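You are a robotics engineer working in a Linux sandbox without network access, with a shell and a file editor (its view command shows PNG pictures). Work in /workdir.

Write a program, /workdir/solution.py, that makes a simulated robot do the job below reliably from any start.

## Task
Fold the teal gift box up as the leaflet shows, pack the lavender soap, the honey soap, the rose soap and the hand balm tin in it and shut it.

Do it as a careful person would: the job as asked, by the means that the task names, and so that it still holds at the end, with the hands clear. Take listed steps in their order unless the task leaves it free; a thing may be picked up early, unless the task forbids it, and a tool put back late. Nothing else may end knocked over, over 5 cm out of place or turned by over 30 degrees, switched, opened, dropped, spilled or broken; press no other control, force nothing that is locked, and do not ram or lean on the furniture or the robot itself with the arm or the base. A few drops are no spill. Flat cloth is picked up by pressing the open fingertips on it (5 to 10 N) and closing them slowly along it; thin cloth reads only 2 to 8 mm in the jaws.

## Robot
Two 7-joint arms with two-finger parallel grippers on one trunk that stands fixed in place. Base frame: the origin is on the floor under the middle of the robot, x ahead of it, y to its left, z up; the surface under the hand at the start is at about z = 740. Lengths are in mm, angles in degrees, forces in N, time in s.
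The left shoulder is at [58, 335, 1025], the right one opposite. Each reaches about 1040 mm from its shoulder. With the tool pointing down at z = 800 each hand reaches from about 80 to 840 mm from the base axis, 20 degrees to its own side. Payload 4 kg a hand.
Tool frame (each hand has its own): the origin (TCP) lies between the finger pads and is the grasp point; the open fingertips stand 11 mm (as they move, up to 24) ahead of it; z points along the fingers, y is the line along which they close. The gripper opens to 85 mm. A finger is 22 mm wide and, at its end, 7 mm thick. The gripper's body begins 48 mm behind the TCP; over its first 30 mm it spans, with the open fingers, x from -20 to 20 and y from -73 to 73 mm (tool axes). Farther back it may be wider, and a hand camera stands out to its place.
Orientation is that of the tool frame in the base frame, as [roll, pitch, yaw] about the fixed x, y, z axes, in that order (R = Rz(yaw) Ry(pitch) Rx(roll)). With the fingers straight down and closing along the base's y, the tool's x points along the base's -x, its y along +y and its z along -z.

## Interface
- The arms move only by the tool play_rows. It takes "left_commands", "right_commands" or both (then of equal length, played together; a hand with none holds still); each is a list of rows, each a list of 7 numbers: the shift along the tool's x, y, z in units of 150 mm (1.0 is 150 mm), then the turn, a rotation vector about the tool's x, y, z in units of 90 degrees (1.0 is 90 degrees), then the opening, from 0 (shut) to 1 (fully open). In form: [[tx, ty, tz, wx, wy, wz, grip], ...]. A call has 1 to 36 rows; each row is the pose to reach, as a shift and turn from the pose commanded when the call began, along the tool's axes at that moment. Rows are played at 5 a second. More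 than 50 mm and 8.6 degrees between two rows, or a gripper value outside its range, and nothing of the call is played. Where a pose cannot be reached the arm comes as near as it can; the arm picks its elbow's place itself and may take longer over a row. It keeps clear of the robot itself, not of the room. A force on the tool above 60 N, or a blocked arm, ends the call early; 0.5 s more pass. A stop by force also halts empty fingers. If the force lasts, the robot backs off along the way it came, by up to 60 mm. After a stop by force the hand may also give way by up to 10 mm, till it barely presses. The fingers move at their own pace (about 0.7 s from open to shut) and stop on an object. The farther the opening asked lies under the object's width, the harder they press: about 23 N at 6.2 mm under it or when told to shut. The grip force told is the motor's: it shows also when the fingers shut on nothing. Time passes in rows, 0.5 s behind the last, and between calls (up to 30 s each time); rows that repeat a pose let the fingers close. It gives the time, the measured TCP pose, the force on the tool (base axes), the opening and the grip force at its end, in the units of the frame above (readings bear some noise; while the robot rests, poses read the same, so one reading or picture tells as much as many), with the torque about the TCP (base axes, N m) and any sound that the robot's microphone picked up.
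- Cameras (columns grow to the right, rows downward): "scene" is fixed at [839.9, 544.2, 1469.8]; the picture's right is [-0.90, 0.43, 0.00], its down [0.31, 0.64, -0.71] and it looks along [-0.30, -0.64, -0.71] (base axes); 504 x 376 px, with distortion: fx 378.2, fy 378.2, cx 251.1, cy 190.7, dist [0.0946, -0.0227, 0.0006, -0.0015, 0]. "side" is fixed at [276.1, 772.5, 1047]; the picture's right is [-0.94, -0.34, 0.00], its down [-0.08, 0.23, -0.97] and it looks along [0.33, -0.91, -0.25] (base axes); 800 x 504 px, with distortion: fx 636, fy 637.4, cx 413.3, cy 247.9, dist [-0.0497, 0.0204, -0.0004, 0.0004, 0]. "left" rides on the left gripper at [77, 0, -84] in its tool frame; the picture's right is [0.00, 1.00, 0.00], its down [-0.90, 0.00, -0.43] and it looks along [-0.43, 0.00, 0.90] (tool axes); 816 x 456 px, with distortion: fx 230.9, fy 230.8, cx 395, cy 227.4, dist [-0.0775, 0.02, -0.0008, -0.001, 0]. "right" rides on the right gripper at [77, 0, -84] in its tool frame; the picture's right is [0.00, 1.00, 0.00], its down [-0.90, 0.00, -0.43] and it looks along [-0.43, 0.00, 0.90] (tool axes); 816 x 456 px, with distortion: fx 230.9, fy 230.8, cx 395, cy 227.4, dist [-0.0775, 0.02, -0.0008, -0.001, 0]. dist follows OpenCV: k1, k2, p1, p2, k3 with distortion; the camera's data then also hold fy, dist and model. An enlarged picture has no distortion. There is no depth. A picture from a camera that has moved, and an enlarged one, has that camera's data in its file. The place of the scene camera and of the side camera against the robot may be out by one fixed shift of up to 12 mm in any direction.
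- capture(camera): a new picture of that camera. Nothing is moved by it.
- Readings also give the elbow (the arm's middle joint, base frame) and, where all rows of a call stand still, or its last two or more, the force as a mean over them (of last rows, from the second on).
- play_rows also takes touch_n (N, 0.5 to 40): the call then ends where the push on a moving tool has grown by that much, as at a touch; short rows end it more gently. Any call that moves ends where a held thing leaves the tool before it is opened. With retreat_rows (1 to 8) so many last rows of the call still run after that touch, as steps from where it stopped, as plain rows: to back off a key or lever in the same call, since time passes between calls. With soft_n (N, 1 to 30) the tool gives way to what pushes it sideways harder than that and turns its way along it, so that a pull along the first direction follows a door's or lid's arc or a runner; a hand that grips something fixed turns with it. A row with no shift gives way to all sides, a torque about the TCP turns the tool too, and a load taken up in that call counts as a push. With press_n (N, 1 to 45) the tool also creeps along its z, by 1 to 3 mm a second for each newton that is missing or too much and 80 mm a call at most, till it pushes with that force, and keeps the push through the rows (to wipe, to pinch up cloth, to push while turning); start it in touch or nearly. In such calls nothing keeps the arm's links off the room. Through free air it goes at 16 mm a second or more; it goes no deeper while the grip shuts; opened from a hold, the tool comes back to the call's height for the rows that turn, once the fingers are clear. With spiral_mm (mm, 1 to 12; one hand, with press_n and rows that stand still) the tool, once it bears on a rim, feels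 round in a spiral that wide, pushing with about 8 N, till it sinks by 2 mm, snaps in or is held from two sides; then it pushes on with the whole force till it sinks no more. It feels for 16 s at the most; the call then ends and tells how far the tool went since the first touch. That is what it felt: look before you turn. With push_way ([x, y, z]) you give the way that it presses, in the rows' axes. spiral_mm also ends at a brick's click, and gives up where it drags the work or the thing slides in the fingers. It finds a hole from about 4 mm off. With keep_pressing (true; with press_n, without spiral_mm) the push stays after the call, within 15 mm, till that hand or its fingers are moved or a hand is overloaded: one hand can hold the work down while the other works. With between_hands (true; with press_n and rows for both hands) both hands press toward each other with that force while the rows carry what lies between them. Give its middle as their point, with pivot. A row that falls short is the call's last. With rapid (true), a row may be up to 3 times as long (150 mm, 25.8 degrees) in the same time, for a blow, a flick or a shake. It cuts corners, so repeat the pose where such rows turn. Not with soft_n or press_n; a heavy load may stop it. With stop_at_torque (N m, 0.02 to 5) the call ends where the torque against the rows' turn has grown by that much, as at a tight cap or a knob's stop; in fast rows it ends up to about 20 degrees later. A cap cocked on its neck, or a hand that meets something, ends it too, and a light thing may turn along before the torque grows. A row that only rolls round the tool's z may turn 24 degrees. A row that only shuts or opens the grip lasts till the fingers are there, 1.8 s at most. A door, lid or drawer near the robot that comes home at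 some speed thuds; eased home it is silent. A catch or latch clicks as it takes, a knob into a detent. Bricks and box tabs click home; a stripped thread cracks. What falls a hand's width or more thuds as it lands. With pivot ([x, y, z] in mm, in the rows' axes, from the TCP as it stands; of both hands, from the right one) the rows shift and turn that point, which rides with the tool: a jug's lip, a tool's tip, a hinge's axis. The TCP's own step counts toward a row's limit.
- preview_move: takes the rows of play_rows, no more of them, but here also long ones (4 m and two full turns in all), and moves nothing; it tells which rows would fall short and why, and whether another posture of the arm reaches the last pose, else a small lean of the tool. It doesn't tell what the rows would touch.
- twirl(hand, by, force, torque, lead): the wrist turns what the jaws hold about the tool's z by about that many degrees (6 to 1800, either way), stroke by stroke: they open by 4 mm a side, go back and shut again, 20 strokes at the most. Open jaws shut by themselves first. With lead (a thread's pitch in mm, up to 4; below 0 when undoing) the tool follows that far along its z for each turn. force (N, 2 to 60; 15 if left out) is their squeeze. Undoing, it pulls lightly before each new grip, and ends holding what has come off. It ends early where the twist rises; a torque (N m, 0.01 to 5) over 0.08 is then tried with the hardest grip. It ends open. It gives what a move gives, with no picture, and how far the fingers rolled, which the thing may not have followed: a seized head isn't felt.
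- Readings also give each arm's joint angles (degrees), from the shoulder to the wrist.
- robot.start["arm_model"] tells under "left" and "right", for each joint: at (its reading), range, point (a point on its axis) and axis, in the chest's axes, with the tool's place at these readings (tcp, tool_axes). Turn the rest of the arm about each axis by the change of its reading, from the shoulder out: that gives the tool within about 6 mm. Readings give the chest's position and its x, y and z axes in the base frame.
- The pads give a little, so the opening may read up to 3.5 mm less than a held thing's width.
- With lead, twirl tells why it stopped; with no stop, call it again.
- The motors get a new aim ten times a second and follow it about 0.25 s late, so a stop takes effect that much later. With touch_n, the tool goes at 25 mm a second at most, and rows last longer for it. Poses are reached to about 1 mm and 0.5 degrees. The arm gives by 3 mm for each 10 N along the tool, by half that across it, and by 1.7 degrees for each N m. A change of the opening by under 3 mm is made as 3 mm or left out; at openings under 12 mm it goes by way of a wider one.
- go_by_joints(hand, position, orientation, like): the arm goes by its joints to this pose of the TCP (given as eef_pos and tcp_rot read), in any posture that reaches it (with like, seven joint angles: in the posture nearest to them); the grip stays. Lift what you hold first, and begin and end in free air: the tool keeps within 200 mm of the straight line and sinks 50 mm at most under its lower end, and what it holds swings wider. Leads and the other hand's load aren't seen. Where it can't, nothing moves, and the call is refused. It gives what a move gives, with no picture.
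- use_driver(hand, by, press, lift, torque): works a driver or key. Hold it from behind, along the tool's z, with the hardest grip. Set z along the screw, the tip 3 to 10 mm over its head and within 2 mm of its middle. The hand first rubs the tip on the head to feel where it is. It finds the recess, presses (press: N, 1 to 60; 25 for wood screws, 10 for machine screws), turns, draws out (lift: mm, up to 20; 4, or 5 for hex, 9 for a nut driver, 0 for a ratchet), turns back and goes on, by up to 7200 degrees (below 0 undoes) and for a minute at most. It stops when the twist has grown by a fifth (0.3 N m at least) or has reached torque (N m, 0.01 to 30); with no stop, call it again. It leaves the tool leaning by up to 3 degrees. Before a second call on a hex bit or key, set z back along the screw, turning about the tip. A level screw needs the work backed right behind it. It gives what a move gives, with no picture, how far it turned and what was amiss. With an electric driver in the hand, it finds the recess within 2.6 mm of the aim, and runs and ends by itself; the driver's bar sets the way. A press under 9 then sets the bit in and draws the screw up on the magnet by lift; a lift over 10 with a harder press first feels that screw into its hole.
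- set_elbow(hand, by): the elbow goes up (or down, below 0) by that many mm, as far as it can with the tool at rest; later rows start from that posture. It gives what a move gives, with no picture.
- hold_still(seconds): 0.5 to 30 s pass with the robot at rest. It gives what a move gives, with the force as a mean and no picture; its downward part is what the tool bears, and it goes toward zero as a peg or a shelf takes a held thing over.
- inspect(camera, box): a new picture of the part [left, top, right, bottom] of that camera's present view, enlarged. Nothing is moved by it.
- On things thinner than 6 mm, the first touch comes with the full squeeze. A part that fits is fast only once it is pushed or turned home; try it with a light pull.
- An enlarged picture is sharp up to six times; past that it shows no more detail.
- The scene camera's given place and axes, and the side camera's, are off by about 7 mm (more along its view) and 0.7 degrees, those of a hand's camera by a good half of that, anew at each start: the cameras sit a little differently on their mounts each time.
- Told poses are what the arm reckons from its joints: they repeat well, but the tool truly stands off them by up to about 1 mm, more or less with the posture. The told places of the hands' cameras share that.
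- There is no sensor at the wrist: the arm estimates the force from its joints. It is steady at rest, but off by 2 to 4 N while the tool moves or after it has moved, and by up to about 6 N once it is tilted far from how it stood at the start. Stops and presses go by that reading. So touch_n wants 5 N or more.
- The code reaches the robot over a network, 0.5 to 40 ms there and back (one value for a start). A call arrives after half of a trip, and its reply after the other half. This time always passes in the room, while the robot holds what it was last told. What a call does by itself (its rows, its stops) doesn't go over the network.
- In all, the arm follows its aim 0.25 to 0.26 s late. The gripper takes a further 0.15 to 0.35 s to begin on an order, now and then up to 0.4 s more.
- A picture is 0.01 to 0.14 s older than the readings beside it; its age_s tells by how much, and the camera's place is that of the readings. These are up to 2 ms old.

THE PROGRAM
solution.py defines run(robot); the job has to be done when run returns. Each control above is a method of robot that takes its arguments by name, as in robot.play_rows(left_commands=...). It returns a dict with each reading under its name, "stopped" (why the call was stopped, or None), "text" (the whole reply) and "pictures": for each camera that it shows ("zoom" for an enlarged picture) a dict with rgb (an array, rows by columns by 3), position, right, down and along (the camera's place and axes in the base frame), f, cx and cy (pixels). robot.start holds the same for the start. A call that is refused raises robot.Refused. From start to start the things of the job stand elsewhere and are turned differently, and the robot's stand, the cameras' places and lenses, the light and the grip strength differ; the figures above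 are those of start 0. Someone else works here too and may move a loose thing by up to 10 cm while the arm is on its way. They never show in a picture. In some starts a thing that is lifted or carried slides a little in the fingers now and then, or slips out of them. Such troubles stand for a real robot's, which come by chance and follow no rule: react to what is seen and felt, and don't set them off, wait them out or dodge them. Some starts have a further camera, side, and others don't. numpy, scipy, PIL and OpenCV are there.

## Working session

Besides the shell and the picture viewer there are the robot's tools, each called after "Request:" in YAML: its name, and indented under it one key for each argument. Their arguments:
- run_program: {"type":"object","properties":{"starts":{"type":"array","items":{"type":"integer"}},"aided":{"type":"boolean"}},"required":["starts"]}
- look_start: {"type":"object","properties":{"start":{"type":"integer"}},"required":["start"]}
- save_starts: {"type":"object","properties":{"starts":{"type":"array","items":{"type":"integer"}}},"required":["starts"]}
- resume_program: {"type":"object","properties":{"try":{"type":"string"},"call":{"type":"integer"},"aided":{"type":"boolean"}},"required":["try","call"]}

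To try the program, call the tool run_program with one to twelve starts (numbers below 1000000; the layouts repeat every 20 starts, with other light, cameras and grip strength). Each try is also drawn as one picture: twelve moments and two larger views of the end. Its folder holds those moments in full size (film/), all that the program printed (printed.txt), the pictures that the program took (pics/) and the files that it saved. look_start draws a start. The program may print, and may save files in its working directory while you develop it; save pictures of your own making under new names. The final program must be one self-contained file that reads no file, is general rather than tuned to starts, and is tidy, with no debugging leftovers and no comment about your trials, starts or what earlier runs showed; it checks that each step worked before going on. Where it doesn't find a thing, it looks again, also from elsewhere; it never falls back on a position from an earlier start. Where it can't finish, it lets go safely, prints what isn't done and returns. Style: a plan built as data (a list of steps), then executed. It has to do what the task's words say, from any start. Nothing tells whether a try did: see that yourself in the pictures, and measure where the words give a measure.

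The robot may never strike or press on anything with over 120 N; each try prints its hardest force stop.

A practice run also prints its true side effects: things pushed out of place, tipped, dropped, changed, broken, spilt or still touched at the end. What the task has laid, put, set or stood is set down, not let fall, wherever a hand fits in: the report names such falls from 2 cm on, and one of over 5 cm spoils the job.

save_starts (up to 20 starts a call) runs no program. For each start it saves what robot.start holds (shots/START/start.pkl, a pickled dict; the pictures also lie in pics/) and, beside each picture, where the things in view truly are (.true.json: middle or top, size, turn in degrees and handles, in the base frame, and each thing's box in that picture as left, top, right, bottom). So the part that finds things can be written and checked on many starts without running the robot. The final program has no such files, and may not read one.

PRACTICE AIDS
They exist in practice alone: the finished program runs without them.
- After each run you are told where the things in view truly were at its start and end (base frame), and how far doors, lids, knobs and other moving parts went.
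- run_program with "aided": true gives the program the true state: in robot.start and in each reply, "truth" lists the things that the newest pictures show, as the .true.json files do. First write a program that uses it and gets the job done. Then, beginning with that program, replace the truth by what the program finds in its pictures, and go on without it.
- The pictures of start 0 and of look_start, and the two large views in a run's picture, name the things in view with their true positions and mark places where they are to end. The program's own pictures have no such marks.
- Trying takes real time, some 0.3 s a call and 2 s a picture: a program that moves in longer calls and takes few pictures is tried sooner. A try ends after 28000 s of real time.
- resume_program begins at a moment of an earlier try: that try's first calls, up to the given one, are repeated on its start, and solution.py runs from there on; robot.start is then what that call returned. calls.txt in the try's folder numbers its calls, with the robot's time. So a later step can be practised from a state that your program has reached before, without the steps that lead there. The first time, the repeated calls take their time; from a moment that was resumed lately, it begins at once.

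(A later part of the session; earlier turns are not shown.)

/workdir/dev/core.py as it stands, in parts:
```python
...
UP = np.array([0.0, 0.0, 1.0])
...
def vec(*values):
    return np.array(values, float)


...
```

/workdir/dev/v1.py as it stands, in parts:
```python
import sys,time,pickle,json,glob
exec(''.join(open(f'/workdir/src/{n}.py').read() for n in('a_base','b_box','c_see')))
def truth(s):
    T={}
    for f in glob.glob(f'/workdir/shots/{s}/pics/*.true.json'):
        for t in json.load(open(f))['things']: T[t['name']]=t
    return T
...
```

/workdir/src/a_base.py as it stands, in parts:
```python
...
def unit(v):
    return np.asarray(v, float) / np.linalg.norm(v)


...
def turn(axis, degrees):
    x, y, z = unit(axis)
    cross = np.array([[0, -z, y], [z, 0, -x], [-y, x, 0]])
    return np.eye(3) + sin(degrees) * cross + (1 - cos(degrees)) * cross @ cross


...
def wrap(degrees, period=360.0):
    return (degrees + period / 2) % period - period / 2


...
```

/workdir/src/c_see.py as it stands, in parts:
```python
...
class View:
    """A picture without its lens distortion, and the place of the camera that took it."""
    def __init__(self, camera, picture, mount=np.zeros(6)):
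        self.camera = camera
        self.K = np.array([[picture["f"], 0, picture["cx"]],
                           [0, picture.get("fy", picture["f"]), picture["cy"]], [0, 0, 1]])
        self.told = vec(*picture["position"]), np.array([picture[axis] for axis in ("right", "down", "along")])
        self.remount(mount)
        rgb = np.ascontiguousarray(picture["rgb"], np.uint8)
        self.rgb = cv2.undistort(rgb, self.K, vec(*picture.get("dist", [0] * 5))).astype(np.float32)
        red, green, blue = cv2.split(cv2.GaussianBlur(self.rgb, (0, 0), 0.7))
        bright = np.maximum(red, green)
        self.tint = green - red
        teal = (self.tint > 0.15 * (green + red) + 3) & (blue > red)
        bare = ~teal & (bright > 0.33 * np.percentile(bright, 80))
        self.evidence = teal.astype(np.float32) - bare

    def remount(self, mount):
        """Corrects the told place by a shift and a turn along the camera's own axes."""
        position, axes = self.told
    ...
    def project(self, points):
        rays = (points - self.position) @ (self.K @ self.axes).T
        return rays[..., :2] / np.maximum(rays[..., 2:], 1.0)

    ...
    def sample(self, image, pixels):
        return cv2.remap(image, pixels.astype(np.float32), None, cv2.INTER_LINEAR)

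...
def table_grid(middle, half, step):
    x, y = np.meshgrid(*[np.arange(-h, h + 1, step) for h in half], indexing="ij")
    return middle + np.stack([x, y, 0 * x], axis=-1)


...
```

View /workdir/v.png

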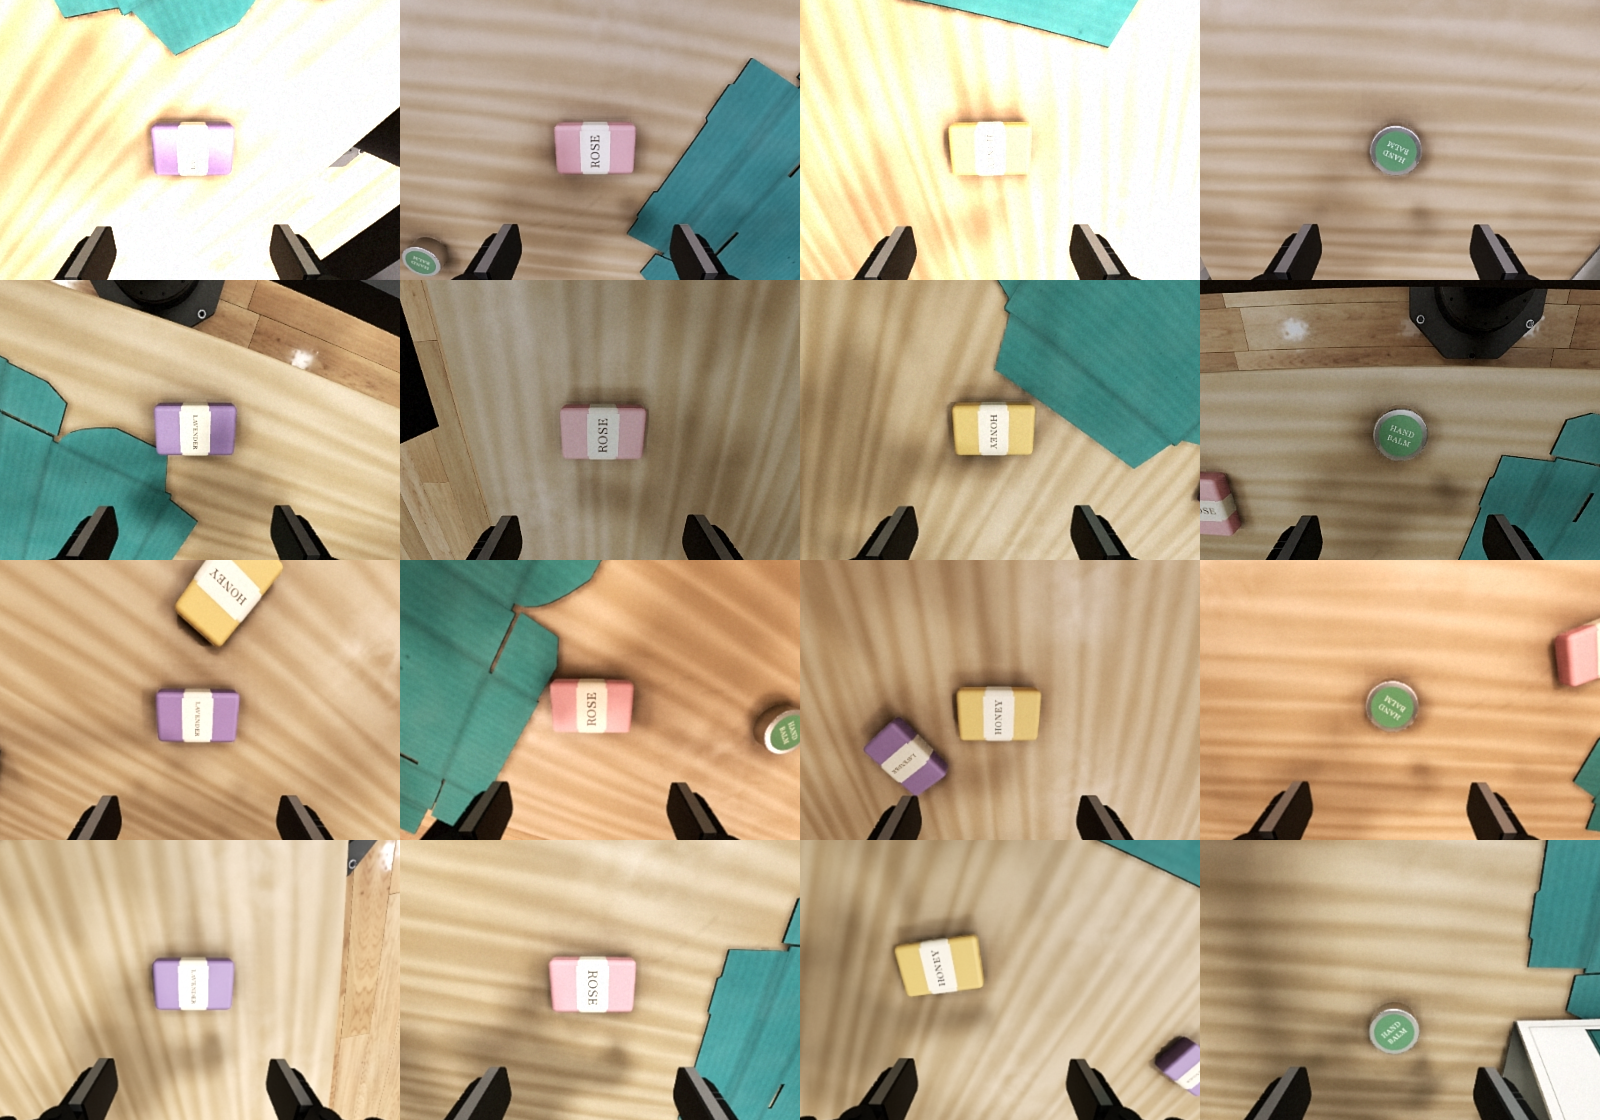

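```bash
cd /workdir; cat > dev/v2.py <<'E'
import sys; sys.argv=['x']; __name__='x'
exec(open('/workdir/dev/v1.py').read())
np.set_printoptions(suppress=True,linewidth=200,precision=2)
C={}
tiles=[]
for s in (6,19,1,16,4):
    out,T,st=pickle.load(open(f'runs/033_start{s}/data.pkl','rb'))
    for tag,h,p in out[4:]:
        v=View(h,p); t=T[tag]; R=turn(UP,t['yaw']); c=vec(*t['centre'][:2],759)
        g=table_grid(vec(0,0,0),(50,50),.5)@R.T+c
        im=v.sample(v.rgb,v.project(g)); tiles.append(im[...,::-1].astype('u1'))
        L=table_grid(vec(0,0,0),(50,50),.5); x,y=abs(L[...,0]),abs(L[...,1])
        m=lambda k: np.median(im[k],axis=0)
        if 'soap' in tag: print(s,tag,m((x>18)&(x<28)&(y<15)),m((x<9)&(y<15)),m((x>42)|(y>32)))
        else: r=np.hypot(x,y); print(s,tag,m(r<13),m((r>19)&(r<21)),m(r>32))
cv2.imwrite('v.png',np.vstack([np.hstack(tiles[i:i+8]) for i in (0,8)]))
E
python dev/v2.py
```

```text
6 lavender soap [189.99 160.23 203.01] [253.61 252.21 235.94] [202.64 176.37 135.27]
6 rose soap [172.78 145.2  148.65] [179.89 179.2  174.45] [148.   134.34 110.41]
6 honey soap [233.39 208.12 133.79] [248.12 242.9  228.62] [187.94 162.81 124.96]
6 hand balm tin [ 76.83 114.69  82.15] [ 92.22 100.04  75.35] [143.44 127.    98.75]
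19 lavender soap [189.48 147.06 188.37] [254.56 253.41 236.88] [204.52 165.62 122.5 ]
19 rose soap [250.17 172.19 159.37] [254.06 233.06 203.57] [214.41 163.45 124.  ]
19 honey soap [225.09 193.72 121.  ] [237.57 227.34 213.12] [186.12 153.61 116.12]
19 hand balm tin [123.28 162.25 102.66] [170.2  133.41  96.81] [231.41 179.92 128.  ]
1 lavender soap [209.   182.34 223.54] [254.91 254.84 254.44] [221.02 198.56 163.69]
1 rose soap [254.72 216.73 222.16] [253.85 253.69 252.78] [214.44 187.12 146.28]
1 honey soap [234.   208.   133.57] [249.59 243.56 231.19] [177.72 152.62 116.12]
1 hand balm tin [116.6  167.09 122.91] [169.8  166.14 150.43] [179.69 154.46 116.76]
16 lavender soap [168.84 147.33 186.29] [230.62 232.61 217.53] [196.78 183.   147.  ]
16 rose soap [191.31 155.69 154.  ] [201.56 198.17 184.69] [145.91 124.62  90.06]
16 honey soap [190.93 168.99  95.08] [200.25 198.99 178.79] [153.14 133.37  94.74]
16 hand balm tin [ 81.92 118.51  80.57] [97.59 99.89 78.27] [118.88  98.8   69.09]
4 lavender soap [254.34 240.04 254.32] [254.34 254.44 254.38] [254.31 254.22 249.21]
4 rose soap [208.81 167.05 184.19] [225.1  220.01 225.62] [168.94 144.   121.53]
4 honey soap [254.32 254.42 215.94] [254.38 254.25 253.69] [254.33 253.9  215.72]
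4 hand balm tin [ 97.44 149.01 114.03] [138.34 123.86 116.91] [186.16 163.57 139.62]
```

View /workdir/v.png

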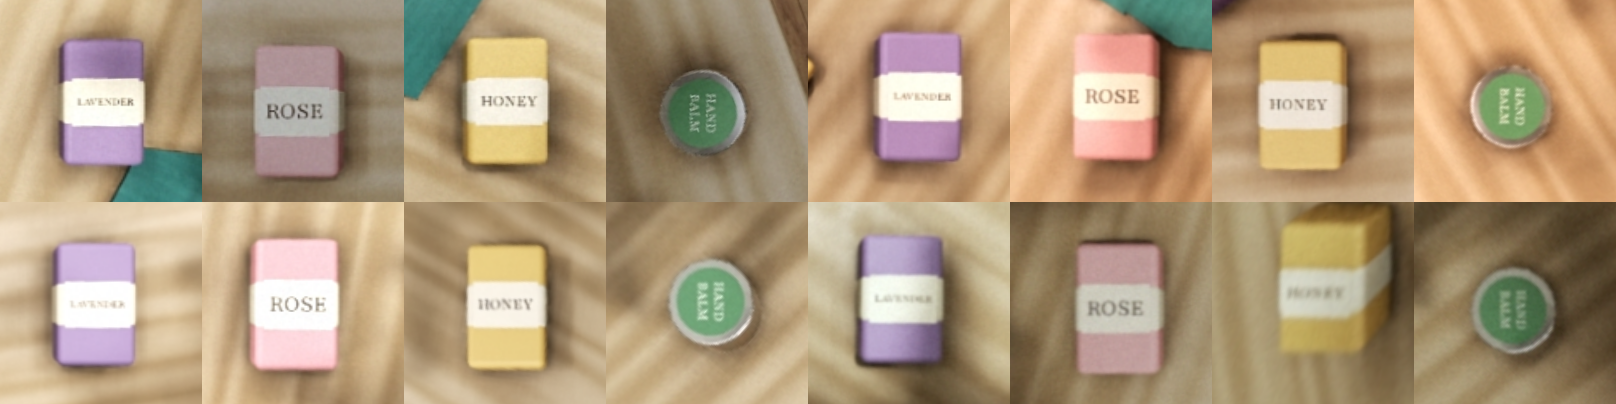

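```bash
cd /workdir; cat > src/d_items.py <<'E'
# ---------------------------------------------------------------- the things to pack, and the leaflet

Item = namedtuple("Item", "length width height colour")
ITEMS = {
    "lavender soap": Item(66, 42, 20, (188, 157, 202)),
    "honey soap": Item(66, 42, 20, (232, 205, 130)),
    "rose soap": Item(66, 42, 20, (238, 192, 195)),
    "hand balm tin": Item(43, 43, 19, (122, 175, 127)),
}
WOOD, PAPER, METAL = (200, 172, 130), (245, 240, 225), (175, 165, 148)
Sighting = namedtuple("Sighting", "place yaw score")


def hues(rgb):
    """Two measures of colour and a weak one of brightness; exposure and colour cast only shift them."""
    red, green, blue = cv2.split(np.log(np.asarray(rgb, np.float32) + 25))
    return cv2.merge([1.5 * (red - green), blue - green, 0.15 * green])


def item_pattern(item, yaw, step):
    """How an item looks from above, with a margin of table."""
    half = int((np.hypot(item.length, item.width) / 2 + 2) / step) * step
    along, across, _ = np.moveaxis(abs(table_grid(0, (half, half), step) @ turn(UP, yaw)), -1, 0)
    if item.length == item.width:
        radius = np.hypot(along, across)
        layers = [(radius - item.length / 2, METAL), (radius - 17.5, item.colour)]
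    else:
        outside = np.maximum(along - item.length / 2, across - item.width / 2)
        layers = [(outside, item.colour), (np.maximum(outside, along - 12), PAPER)]
    pattern = vec(*WOOD)
    for outside, colour in layers:
        pattern = pattern + np.clip(0.5 - outside / step, 0, 1)[..., None] * (colour - pattern)
    return hues(pattern)


def from_above(view, grid):
    """The picture laid out on a grid, with the box, the fingers and all that is unseen painted like the table."""
    pixels = view.project(grid)
    picture, bare = hues(view.sample(view.rgb, pixels)), view.sample(view.plain, pixels) > 0.9
    if bare.any():
        picture[~bare] = np.median(picture[bare], axis=0)
    return picture + np.random.default_rng(0).normal(0, 0.02, picture.shape).astype(np.float32)


def spot_item(views, item, middle, reach, step, turns):
    """The place and turn, within `reach` of `middle`, where the pictures look most like the item."""
    turns = [0.0] if item.length == item.width else turns
    patterns = [item_pattern(item, yaw, step) for yaw in turns]
    reach = np.round(vec(*reach) / step) * step
    grid = table_grid(vec(*middle[:2], middle[2] + item.height - 1), reach + len(patterns[0]) // 2 * step, step)
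    pictures = [from_above(view, grid) for view in views]
    scores = np.array([[cv2.matchTemplate(picture, pattern, cv2.TM_CCOEFF_NORMED) for pattern in patterns]
                       for picture in pictures])
    total = (np.maximum(scores, 0) ** 3).sum(axis=0)
    best = np.unravel_index(total.argmax(), total.shape)
    place = middle + vec(*(vec(*best[1:]) * step - reach), 0)
    return Sighting(place, turns[best[0]], max(score[best] for score in scores))
E
python - <<'E'
import re
s=open('/workdir/src/c_see.py').read()
s=s.replace("""        self.evidence = teal.astype(np.float32) - bare
""","""        self.evidence = teal.astype(np.float32) - bare
        label = green - blue > 0.5 * self.tint
        self.plain = (bare | teal & label).astype(np.float32)
""")
open('/workdir/src/c_see.py','w').write(s)
E
sed -i "s/('a_base','b_box','c_see')/('a_base','b_box','c_see','d_items')/" dev/v1.py
cat > dev/v2.py <<'E'
import sys; sys.argv=['x']; __name__='x'
exec(open('/workdir/dev/v1.py').read())
np.set_printoptions(suppress=True,linewidth=200,precision=2)
for s in range(20):
    st=pickle.load(open(f'/workdir/shots/{s}/start.pkl','rb')); T=truth(s); t0=time.time()
    V=[View(c,st['pictures'][c]) for c in('left','right','scene')]
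    o=f'{s:2d}'
    for n,it in ITEMS.items():
        r=spot_item(V,it,vec(540,0,740),(320,620),3,np.arange(0,180,10))
        o+=f" | {np.linalg.norm(r.place[:2]-T[n]['centre'][:2]):4.0f} {wrap(r.yaw-T[n]['yaw'],180) if 'soap' in n else 0:3.0f} {r.score:.2f}"
    print(o,round(time.time()-t0,1))
for s in (6,19,1,16,4):
    out,T,st=pickle.load(open(f'runs/033_start{s}/data.pkl','rb'))
    for tag,h,p in out[4:]:
        v=View(h,p); t=T[tag]; o=f'{s:2d} {tag:14s}'; t0=time.time()
        for n,it in ITEMS.items():
            r=spot_item([v],it,vec(*t['centre'][:2],740),(15,15),1,t['yaw']+np.arange(-10,11,1.))
            o+=f" | {r.place[:2]-t['centre'][:2]} {wrap(r.yaw-t['yaw'],180):3.0f} {r.score:.2f}" if n==tag else f' | {r.score:.2f}'
        print(o,round(time.time()-t0,1))
E
python dev/v2.py
```

```text
 0 |    3   2 0.87 |    6   2 0.73 |  730  40 0.83 |    3   0 0.89 2.4
 1 |    6   1 0.88 |    5   0 0.85 |  697  71 0.84 |    6   0 0.92 2.3
 2 |    3   3 0.91 |    1   1 0.72 |  582 -64 0.88 |    2   0 0.90 2.3
 3 |    3   0 0.84 |   10   1 0.75 |  594  24 0.78 |    3   0 0.92 2.3
 4 |   11  -3 0.77 |    4   1 0.77 |    2  -5 0.86 |    6   0 0.94 2.3
 5 |    9  -4 0.85 |   14  10 0.69 |    3   3 0.85 |    4   0 0.91 2.4
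 6 |    4   2 0.89 |    4  -3 0.75 |  683 -68 0.85 |   10   0 0.78 2.4
 7 |    1   4 0.92 |    2   0 0.85 |    4   3 0.88 |    5   0 0.95 2.3
 8 |    5   0 0.93 |    4  -2 0.84 |  619 -24 0.86 |    6   0 0.93 2.4
 9 |    3  -2 0.86 |    9  -4 0.82 |  623  18 0.82 |    7   0 0.92 2.3
10 |    6  -3 0.79 |    3   2 0.75 |  704 -42 0.76 |    4   0 0.91 2.3
11 |   15   5 0.90 |    7  -1 0.82 |  676  61 0.83 |    6   0 0.95 2.4
12 |    6  -2 0.91 |    5  -1 0.83 |  663  -8 0.86 |   20   0 0.93 2.3
13 |  738  -9 0.79 |    4  -3 0.87 |    1  -2 0.86 |    2   0 0.94 2.4
14 |  758  16 0.78 |    4   5 0.74 |    6  -5 0.85 |    8   0 0.88 2.4
15 |    8   5 0.86 |    7  -1 0.86 |  648 -56 0.79 |    3   0 0.90 2.4
16 |    3  -1 0.91 |   22   0 0.77 |    7   4 0.80 |    7   0 0.93 2.3
17 |    8  -1 0.87 |   16  -3 0.75 |  628 -20 0.81 |    8   0 0.95 2.3
18 |    2  -3 0.90 |   12   2 0.81 |  799 -41 0.83 |    4   0 0.96 2.3
19 |    4  -2 0.87 |    6  -3 0.85 |    9  -3 0.84 |    9   0 0.84 2.3
 6 lavender soap  | [ 1. -1.]   0 0.91 | 0.27 | 0.86 | 0.33 0.2
 6 rose soap      | 0.73 | 0.14 | [ 6. -2.]  -1 0.82 | 0.48 0.2
 6 honey soap     | 0.25 | [0. 1.]   1 0.82 | 0.14 | 0.33 0.2
 6 hand balm tin  | 0.23 | 0.34 | 0.33 | [4. 5.] -70 0.95 0.2
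19 lavender soap  | [3. 4.]  -1 0.93 | 0.34 | 0.90 | 0.45 0.2
19 rose soap      | 0.59 | 0.17 | [1. 2.]   0 0.71 | 0.55 0.2
19 honey soap     | 0.20 | [-2.  6.]   0 0.84 | 0.15 | 0.39 0.2
19 hand balm tin  | 0.22 | 0.34 | 0.34 | [-3. -2.] -57 0.94 0.2
 1 lavender soap  | [ 0. -3.]   0 0.86 | 0.24 | 0.83 | 0.35 0.2
 1 rose soap      | 0.79 | 0.21 | [-4. -2.]   0 0.86 | 0.51 0.2
 1 honey soap     | 0.31 | [-1. -1.]   0 0.86 | 0.18 | 0.34 0.2
 1 hand balm tin  | 0.28 | 0.38 | 0.39 | [-1. -2.]  46 0.95 0.2
16 lavender soap  | [ 0. -4.]  -1 0.87 | 0.32 | 0.81 | 0.32 0.2
16 rose soap      | 0.80 | 0.18 | [-5.  2.]   0 0.88 | 0.49 0.2
16 honey soap     | 0.29 | [-6. -4.]   1 0.69 | 0.17 | 0.27 0.2
16 hand balm tin  | 0.27 | 0.36 | 0.37 | [-2.  3.]  40 0.94 0.2
 4 lavender soap  | [1. 2.]   0 0.55 | 0.16 | 0.57 | 0.28 0.2
 4 rose soap      | 0.75 | 0.16 | [-2.  1.]   1 0.85 | 0.49 0.2
 4 honey soap     | 0.25 | [ 2. -1.]   0 0.38 | 0.25 | 0.27 0.2
 4 hand balm tin  | 0.23 | 0.33 | 0.35 | [1. 1.] -65 0.94 0.2
```

```bash
cd /workdir; cat > dev/v3.py <<'E'
import sys; sys.argv=['x']; __name__='x'
exec(open('/workdir/dev/v1.py').read())
np.set_printoptions(suppress=True,linewidth=200,precision=2)
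D=[]
for s in (6,19,1,16,4):
    out,T,st=pickle.load(open(f'runs/033_start{s}/data.pkl','rb'))
    for tag,h,p in out[4:]: D.append((s,tag,View(h,p),T[tag]))
for w in ((1.5,.15),(2.5,.15),(3.5,.15),(2.5,.4),(2.5,0),(1.5,.4)):
    def hues(rgb):
        red, green, blue = cv2.split(np.log(np.asarray(rgb, np.float32) + 25))
        return cv2.merge([w[0] * (red - green), blue - green, w[1] * green])
    print(w)
    for n in ITEMS:
        own=[];riv=[]
        for s,tag,v,t in D:
            if tag!=n: continue
            sc={m:spot_item([v],it,vec(*t['centre'][:2],740),(10,10),2,[t['yaw']]).score for m,it in ITEMS.items()}
            own.append(sc.pop(n)); riv.append(own[-1]-max(sc.values()))
        print('  ',n[:5],np.array(own),np.array(riv))
E
python dev/v3.py
```

```text
(1.5, 0.15)
   laven [0.9  0.93 0.86 0.87 0.56] [ 0.05  0.02  0.03  0.06 -0.02]
   honey [0.82 0.84 0.86 0.7  0.38] [0.49 0.45 0.51 0.42 0.1 ]
   rose  [0.82 0.71 0.86 0.88 0.85] [0.08 0.12 0.07 0.08 0.1 ]
   hand  [0.95 0.95 0.95 0.94 0.94] [0.61 0.6  0.56 0.56 0.59]
(2.5, 0.15)
   laven [0.89 0.91 0.85 0.84 0.47] [ 0.06  0.02  0.04  0.07 -0.04]
   honey [0.8  0.83 0.85 0.69 0.33] [ 0.31  0.29  0.34  0.28 -0.  ]
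   rose  [0.8  0.71 0.84 0.87 0.85] [0.1  0.11 0.06 0.09 0.12]
   hand  [0.96 0.96 0.97 0.96 0.95] [0.45 0.46 0.42 0.43 0.45]
(3.5, 0.15)
   laven [0.87 0.91 0.84 0.81 0.42] [ 0.05  0.02  0.04  0.06 -0.05]
   honey [0.79 0.83 0.85 0.69 0.3 ] [ 0.2   0.22  0.24  0.19 -0.05]
   rose  [0.79 0.72 0.82 0.86 0.86] [0.1  0.09 0.04 0.08 0.12]
   hand  [0.97 0.96 0.97 0.96 0.96] [0.36 0.37 0.33 0.33 0.36]
(2.5, 0.4)
   laven [0.86 0.9  0.83 0.77 0.46] [ 0.06  0.03  0.05  0.07 -0.03]
   honey [0.76 0.81 0.81 0.68 0.32] [ 0.33  0.32  0.35  0.29 -0.  ]
   rose  [0.78 0.68 0.82 0.85 0.83] [0.11 0.11 0.08 0.1  0.12]
   hand  [0.95 0.95 0.96 0.94 0.95] [0.47 0.49 0.43 0.43 0.48]
(2.5, 0)
   laven [0.89 0.92 0.86 0.85 0.47] [ 0.06  0.02  0.04  0.07 -0.04]
   honey [0.81 0.84 0.86 0.69 0.33] [ 0.3   0.29  0.34  0.28 -0.  ]
   rose  [0.8  0.72 0.84 0.87 0.86] [0.1  0.1  0.06 0.09 0.12]
   hand  [0.96 0.96 0.97 0.96 0.95] [0.45 0.45 0.42 0.42 0.44]
(1.5, 0.4)
   laven [0.87 0.9  0.83 0.79 0.54] [0.06 0.03 0.05 0.06 0.  ]
   honey [0.77 0.81 0.8  0.69 0.36] [0.49 0.46 0.51 0.43 0.1 ]
   rose  [0.78 0.66 0.84 0.85 0.82] [0.1  0.11 0.09 0.1  0.11]
   hand  [0.93 0.93 0.93 0.9  0.93] [0.61 0.62 0.54 0.53 0.61]
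```

```bash
cd /workdir; python - <<'E'
s=open('src/d_items.py').read()
a=s.index('def item_pattern'); b=s.index('def from_above')
s=s[:a]+'''def item_pattern(item, yaw, step):
    """How an item looks from above, and the weights that set its coloured part against its pale one."""
    half = int((np.hypot(item.length, item.width) / 2 + 2) / step) * step
    along, across, _ = np.moveaxis(abs(table_grid(0, (half, half), step) @ turn(UP, yaw)), -1, 0)
    if item.length == item.width:
        whole = np.hypot(along, across) - item.length / 2
        pale, paleness = np.maximum(whole, -4 - whole), METAL
    else:
        whole = np.maximum(along - item.length / 2, across - item.width / 2)
        pale, paleness = np.maximum(whole, along - 12), PAPER
    whole, pale = (np.clip(0.5 - outside / step, 0, 1) for outside in (whole, pale))
    shares = np.stack([1 - whole, whole - pale, pale], axis=-1)
    weights = (whole - pale) / (whole - pale).sum() - pale / pale.sum()
    return hues(shares @ np.array([WOOD, item.colour, paleness])), weights.astype(np.float32)


def likeness(picture, pattern, weights):
    """For each place in the picture, from 0 to 1, how well both the pattern's shape and its colour fit."""
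    shape = np.maximum(cv2.matchTemplate(picture, pattern, cv2.TM_CCOEFF_NORMED), 0)
    colour = np.stack([cv2.matchTemplate(hue, weights, cv2.TM_CCORR) for hue in cv2.split(picture)[:2]], axis=-1)
    wanted = unit(np.tensordot(weights, pattern[..., :2]))
    return shape * np.maximum(colour @ wanted / (np.linalg.norm(colour, axis=-1) + 1e-3), 0) ** 2


'''+s[b:]
s=s.replace("len(patterns[0]) // 2","len(patterns[0][0]) // 2")
s=s.replace('''    scores = np.array([[cv2.matchTemplate(picture, pattern, cv2.TM_CCOEFF_NORMED) for pattern in patterns]
                       for picture in pictures])
    total = (np.maximum(scores, 0) ** 3).sum(axis=0)''','''    scores = np.array([[likeness(picture, *pattern) for pattern in patterns] for picture in pictures])
    total = (scores ** 3).sum(axis=0)''')
open('src/d_items.py','w').write(s)
E
sed -i 's/(320,620),3,np.arange(0,180,10)/(320,620),4,np.arange(0,180,15)/' dev/v2.py; python dev/v2.py
```

```text
 0 |    2  -3 0.84 |    8   7 0.66 |  714  35 0.77 |    3   0 0.88 1.4
 1 |    7  -4 0.85 |    7   0 0.83 |    7   6 0.81 |    5   0 0.91 1.5
 2 |   16   3 0.90 |    3  -4 0.72 |    2  -4 0.73 |    3   0 0.88 1.4
 3 |    4   0 0.88 |   11   1 0.72 |    5  -6 0.70 |    2   0 0.93 1.4
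 4 |   13   2 0.79 |    3  -4 0.71 |    1  -5 0.83 |    9   0 0.94 1.5
 5 |   20   6 0.85 |    6  -5 0.81 |    4   3 0.82 |    5   0 0.91 1.5
 6 |    7  -3 0.82 |    3  -8 0.77 |  682 -88 0.62 |   30   0 0.87 1.5
 7 |    3  -6 0.89 |    4   5 0.81 |    6  -2 0.87 |    4   0 0.95 1.4
 8 |    3   5 0.89 |    4  -7 0.78 |    6  -4 0.77 |    5   0 0.94 1.5
 9 |    5  -7 0.75 |    8   6 0.82 |    4  -2 0.81 |    6   0 0.89 1.5
10 |    9   7 0.77 |    5   7 0.72 |    6  -2 0.83 |    5   0 0.93 1.4
11 |    2  -5 0.89 |    7   4 0.79 |   13   6 0.77 |    4   0 0.94 1.4
12 |    6  -2 0.91 |    5  -6 0.82 |    3  -8 0.79 |   23   0 0.93 1.4
13 |    2   6 0.86 |    5   7 0.83 |    1  -2 0.84 |    3   0 0.92 1.4
14 |    5   1 0.75 |    5   5 0.75 |    7   5 0.85 |    6   0 0.84 1.5
15 |    8   5 0.81 |    7  -1 0.85 |   12   4 0.75 |    4   0 0.86 1.5
16 |    1  -1 0.92 |   20  -5 0.73 |    6  -1 0.80 |    6   0 0.93 1.4
17 |    8  -6 0.80 |   13  -3 0.64 |    8   5 0.80 |    8   0 0.94 1.4
18 |    0  -3 0.90 |   13  -3 0.81 |    6   4 0.83 |    4   0 0.96 1.4
19 |    3  -2 0.87 |    6  -8 0.81 |    6   7 0.74 |    9   0 0.85 1.5
 6 lavender soap  | [ 1. -1.]   0 0.89 | 0.23 | 0.61 | 0.29 0.3
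 6 rose soap      | 0.40 | 0.12 | [ 5. -2.]  -1 0.80 | 0.46 0.3
 6 honey soap     | 0.14 | [0. 1.]   1 0.81 | 0.10 | 0.19 0.3
 6 hand balm tin  | 0.09 | 0.13 | 0.31 | [4. 5.] -70 0.94 0.3
19 lavender soap  | [3. 4.]  -1 0.87 | 0.21 | 0.75 | 0.42 0.3
19 rose soap      | 0.28 | 0.17 | [1. 2.]   0 0.69 | 0.49 0.3
19 honey soap     | 0.17 | [-2.  6.]   0 0.83 | 0.14 | 0.25 0.3
19 hand balm tin  | 0.09 | 0.13 | 0.32 | [-3. -2.] -57 0.94 0.3
 1 lavender soap  | [ 0. -3.]   0 0.81 | 0.22 | 0.68 | 0.32 0.3
 1 rose soap      | 0.36 | 0.20 | [-4. -2.]   0 0.83 | 0.48 0.3
 1 honey soap     | 0.18 | [-1. -1.]   0 0.85 | 0.14 | 0.22 0.3
 1 hand balm tin  | 0.10 | 0.19 | 0.36 | [-1. -2.]  46 0.94 0.3
16 lavender soap  | [ 0. -4.]  -1 0.86 | 0.24 | 0.54 | 0.29 0.3
16 rose soap      | 0.42 | 0.15 | [-5.  2.]   0 0.86 | 0.47 0.3
16 honey soap     | 0.16 | [-6. -4.]   1 0.69 | 0.14 | 0.17 0.3
16 hand balm tin  | 0.11 | 0.20 | 0.35 | [-2.  3.]  40 0.93 0.3
 4 lavender soap  | [1. 1.]   0 0.46 | 0.11 | 0.54 | 0.28 0.3
 4 rose soap      | 0.37 | 0.15 | [-2.  1.]   1 0.83 | 0.47 0.3
 4 honey soap     | 0.17 | [ 2. -1.]  -2 0.35 | 0.13 | 0.08 0.3
 4 hand balm tin  | 0.10 | 0.13 | 0.33 | [1. 1.] -65 0.93 0.3
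```

```bash
cd /workdir; for r in 015 016 017 018 019 020 021 022 023; do echo "== $r"; sed -n '/^def run/,$p' runs/${r}_start0/solution.py; done
```

```text
== 015
def run(robot):
    VERBOSE[0]=False
    a=Arms(robot); a.aim['right'].opening=0
    snap(robot,[523,-45,760],400,'s'); F=Frame(*true_box())
    h='right'; hinge=vec(-101.5,-25,1.4); out=vec(-1,0,0)
    def P(th,r=36,off=1.4):
        q=hinge+out*(r*cos(th)+off*sin(th)+11)+UP*(r*sin(th)-off*cos(th))
        return F.pose(q,(-1,0))
    def seq(th,dwell,tag):
        a.go(h,F.pose(hinge+out*70+UP*70,(-1,0)),F.pose(hinge+out*70+UP*25,(-1,0)))
        a.move(h,*[P(t) for t in np.arange(50,th+.1,5)],mm=4)
        t0=time.time()
        while dwell>0: 
            r=robot.hold_still(seconds=min(30,dwell)); print('   F',r['right_wrist_force'],round(time.time()-t0,1)); dwell-=30
        snap(robot,F.at(*hinge),tag=tag+'_at')
        a.move(h,a.aim[h].shifted(UP*25),F.pose(hinge+out*30+UP*80,(-1,0)),mm=12)
        snap(robot,F.at(*hinge),tag=tag+'_free')
    seq(130,0,'d0'); seq(130,5,'d5');seq(130,10,'d10'); seq(130,30,'d30'); seq(130,60,'d60'); seq(130,120,'d120'); seq(130,240,'d240')
    for k in range(4): robot.hold_still(seconds=30)
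    snap(robot,F.at(*hinge),tag='later')
== 016
def run(robot):
    J=Job(robot); a=J.a
    F=Frame([562,-71,740],7.9)
    a.go('right',Pose([450,-300,950],DOWN,0))
    a.go('left',F.pose((0,30,120),(0,-1),85),F.pose((0,30,10),(0,-1),85))
    a.touch('left',-UP*15)
    G=Frame([490,-40,740],-3)
    z=a.aim['left'].p[2]
    end=G.pose((0,30,0),(0,-1),85); end.p[2]=z
    a.press('left',-UP,10,[a.aim['left']]*3+between('left',a.aim['left'],end,6,1.5))
    a.move('left',a.aim['left'].shifted(UP*40))
    J.look('drag',mm=600)
    J.hold('left',(0,35),30)
    J.look('hold'); J.wrist('left','hold')
    J.flip('right',(101.5,-25),(1,0),48,155,'far')
    J.flip('right',(-101.5,-25),(-1,0),48,155,'near')
    J.wrist('left','sides')
    J.ear('right',-1,-1,140,'nearear')
    J.ear('right',1,-1,140,'farear')
    J.wrist('left','ears')
    a.go('right',J.F.pose((0,-170,100),(0,-1)))
== 017
def run(robot):
    J=Job(robot); a=J.a; a.aim['right'].opening=0
    J.look('s')
    J.ear('right',-1,-1,145,'nearear')
    J.ear('right',1,-1,145,'farear')
    J.wrist('left','ears')
    J.front('right')
    J.wrist('left','front')
== 018
def run(robot):
    J=Job(robot); a=J.a; a.aim['right'].opening=0
    J.look('s')
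    J.tuck('right')
== 019
def run(robot):
    J=Job(robot); a=J.a; h='right'; a.aim[h].opening=40
    J.look('s'); C=(0,-70,30)
    P=lambda y,z,o: J.F.pose((0,y,z),(-1,0),o)
    a.move(h,P(-57,23,22),P(-57,23,22),mm=3)
    J.look('pre',C)
    a.grip(h,0)
    J.look('shut',C)
    for k in range(3):
        a.move(h,a.aim[h].shifted(UP*2+J.F.way(0,-2,0)),a.aim[h].shifted(UP*2+J.F.way(0,-2,0)))
        J.look('lift',C)
    a.grip(h,30)
    J.look('open',C); J.wrist('left','w')
== 020
def run(robot):
    J=Job(robot); a=J.a; h='right'; a.aim[h].opening=30
    print([k for k in robot.start.keys()])
    J.look('s'); C=(0,-70,30)
    P=lambda y,z,o: J.F.pose((0,y,z),(-1,0),o)
    a.go(h,P(-63,70,30),P(-60,62,0))
    for n in (8,15,25):
        a.touch(h,-UP*16,n,1)
        print(a.reading['text'].split('chest')[-1][-300:])
        J.look('press%d'%n,C)
        a.move(h,a.aim[h].shifted(UP*10))
        J.look('free',C)
    a.go(h,P(-120,120,0))
    J.wrist('left','w')
== 021
def run(robot):
    J=Job(robot); a=J.a; a.aim['right'].opening=0; a.aim['left'].opening=50
    J.look('s')
    P=lambda y,z,o: J.F.pose((0,y,z),(-1,0),o)
    a.go('left',J.up('left',110),J.F.pose((0,150,130),(-1,0),0))
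    a.go('right',P(-62,100,0),P(-62,58,0))
    a.touch('right',-UP*12); a.press('right',-UP,22,[a.aim['right']]*5,keep_pressing=True)
    J.ear('left',-1,1,150,'nearback',r=38)
    J.ear('left',1,1,150,'farback',r=38)
    J.wrist('right','ears')
    a.go('left',J.F.pose((0,300,130),(-1,0),0))
    J.hold('right',(0,135),-30)
    J.look('hold'); J.wrist('right','hold')
    J.flip('left',(97,195),(1,0),40,160,'farwing',dwell=5)
    J.flip('left',(-97,195),(-1,0),40,160,'nearwing',dwell=5)
    J.flip('left',(45,237.5),(0,1),40,172,'flap',dwell=5)
    J.wrist('right','lid')
== 022
def run(robot):
    J=Job(robot); a=J.a; a.aim['right'].opening=0; a.aim['left'].opening=50
    J.look('s')
    P=lambda y,z,o: J.F.pose((0,y,z),(-1,0),o)
    J.release('left'); a.go('left',J.up('left',110),J.F.pose((0,150,130),(-1,0),0)); J.look('s')
    a.go('right',P(-62,100,0),P(-62,58,0))
    a.touch('right',-UP*12); a.press('right',-UP,22,[a.aim['right']]*5,keep_pressing=True)
    J.ear('left',-1,1,150,'nearback',r=38)
    J.ear('left',1,1,150,'farback',r=38)
    J.wrist('right','ears')
    a.go('left',J.F.pose((0,300,130),(-1,0),0))
    J.release('right'); J.hold('right',(0,135),-30)
    J.look('hold'); J.wrist('right','hold')
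    J.flip('left',(97,195),(1,0),40,160,'farwing',dwell=5)
    J.flip('left',(-97,195),(-1,0),40,160,'nearwing',dwell=5)
    J.flip('left',(45,237.5),(0,1),40,172,'flap',dwell=5)
    J.wrist('right','lid')
== 023
def run(robot):
    J=Job(robot); a=J.a; a.aim['right'].opening=0; a.aim['left'].opening=0
    J.look('s')
    J.ear('left',1,1,150,'farback',r=36,lean=0,cam=(-1,0))
    J.wrist('right','ears')
    a.go('left',J.F.pose((0,300,130),(-1,0),0))
    J.release('right'); J.hold('right',(0,135),-30)
    J.look('hold'); J.wrist('right','hold')
    J.flip('left',(-97,195),(-1,0),40,160,'nearwing',dwell=5)
    J.flip('left',(45,237.5),(0,1),40,172,'flap',dwell=5)
    J.flip('left',(97,195),(1,0),40,160,'farwing',dwell=5)
    J.wrist('right','lid')
```

```bash
cd /workdir; cut -c1-260 runs/020_start0/printed.txt | head -60
```

```text
['stopped', 'text', 't', 'left_eef_pos', 'left_tcp_rot', 'left_wrist_force', 'left_mean force', 'left_still pressing with', 'left_ft_torque', 'left_grip_width', 'left_grip_force', 'left_joint angles', 'left_elbow', 'right_eef_pos', 'right_tcp_rot', 'right_wris
z00_s {'wall top': 76.8, 'inner wall': 102.1, 'front wall': 89.6, 'left front ear': 89.6, 'left side': 88.6, 'right side': 88.6, 'left back ear': -18.6, 'right back ear': -11.3} [513.0, -45.0, 741.0] 1.0 0
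  t=166.8 l[509.8 -0.4 765.2] F[-2.7 3.0 34.3] w54 R[513.7 -107.4 827.4] F[0.6 -2.0 2.1] w0
  t=167.5 l[509.8 -0.4 765.2] F[-2.7 2.9 34.1] w54 R[513.7 -104.8 826.2] F[0.4 -1.9 2.0] w0
  t=171.0 l[509.8 -0.4 765.2] F[-2.7 2.8 34.3] w54 R[514.3 -105.8 816.4] F[-0.8 -1.6 2.8] w0 | heard: click, click |touch
 axes: [[1.0, 0.0, 0.0006], [0.0, 1.0, 0.0], [-0.0006, 0.0, 1.0]]
heard: click, click
stopped in row 15 (right hand): the force on the tool changed by as much as was asked; the commanded pose now lies on the row's line, as far along as the tool got
z01_press8 {'wall top': 80.5, 'inner wall': 98.5, 'front wall': 89.5, 'left front ear': 89.6, 'left side': 88.7, 'right side': 88.7, 'left back ear': -18.6, 'right back ear': -11.3} [513.0, -45.0, 741.0] 1.0 0
  t=171.7 l[509.8 -0.4 765.2] F[-2.6 2.9 33.9] w54 R[514.6 -105.2 826.2] F[-0.3 -2.1 0.8] w0
z02_free {'wall top': 80.5, 'inner wall': 98.5, 'front wall': 89.5, 'left front ear': 89.6, 'left side': 88.7, 'right side': 88.7, 'left back ear': -18.6, 'right back ear': -11.3} [513.0, -45.0, 741.0] 1.0 0
  t=175.5 l[509.8 -0.4 765.2] F[-2.5 2.6 33.6] w54 R[514.5 -104.7 815.9] F[-2.6 -2.9 11.6] w0
 axes: [[1.0, 0.0, 0.0008], [0.0, 1.0, 0.0], [-0.0008, 0.0, 1.0]]
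z03_press15 {'wall top': 80.6, 'inner wall': 98.5, 'front wall': 89.7, 'left front ear': 89.8, 'left side': 88.7, 'right side': 88.7, 'left back ear': -18.6, 'right back ear': -11.3} [513.0, -45.0, 741.0] 1.0 0
  t=176.2 l[509.8 -0.4 765.2] F[-2.8 2.8 34.3] w54 R[513.5 -105.4 819.4] F[0.2 -0.5 0.7] w0
z04_free {'wall top': 80.6, 'inner wall': 98.5, 'front wall': 89.5, 'left front ear': 89.6, 'left side': 88.7, 'right side': 88.7, 'left back ear': -18.6, 'right back ear': -11.3} [513.0, -45.0, 741.0] 1.0 0
  t=180.0 l[509.8 -0.4 765.2] F[-2.3 2.6 33.6] w54 R[514.5 -103.9 814.7] F[-4.4 -1.2 21.7] w0
 axes: [[1.0, 0.0, 0.0011], [0.0, 1.0, -0.0001], [-0.0011, 0.0001, 1.0]]
z05_press25 {'wall top': 88.9, 'inner wall': 90.2, 'front wall': 90.5, 'left front ear': 90.5, 'left side': 89.2, 'right side': 89.2, 'left back ear': -18.6, 'right back ear': -11.3} [513.0, -46.0, 741.0] 1.0 0
  t=180.7 l[509.8 -0.5 765.2] F[-2.8 2.8 34.3] w54 R[514.0 -104.9 815.3] F[1.1 1.1 3.6] w0
z06_free {'wall top': 89.2, 'inner wall': 89.9, 'front wall': 89.4, 'left front ear': 89.6, 'left side': 89.2, 'right side': 89.2, 'left back ear': -18.6, 'right back ear': -11.3} [513.0, -46.0, 741.0] 1.0 0
  t=182.6 l[509.8 -0.5 765.2] F[-2.7 2.8 33.9] w54 R[514.5 -165.0 882.7] F[-0.7 0.2 2.3] w0
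  t=184.1 l[509.8 -0.5 765.2] F[-2.6 2.8 34.0] w54 R[515.7 -167.4 884.8] F[-1.1 -1.6 0.4] w0
```

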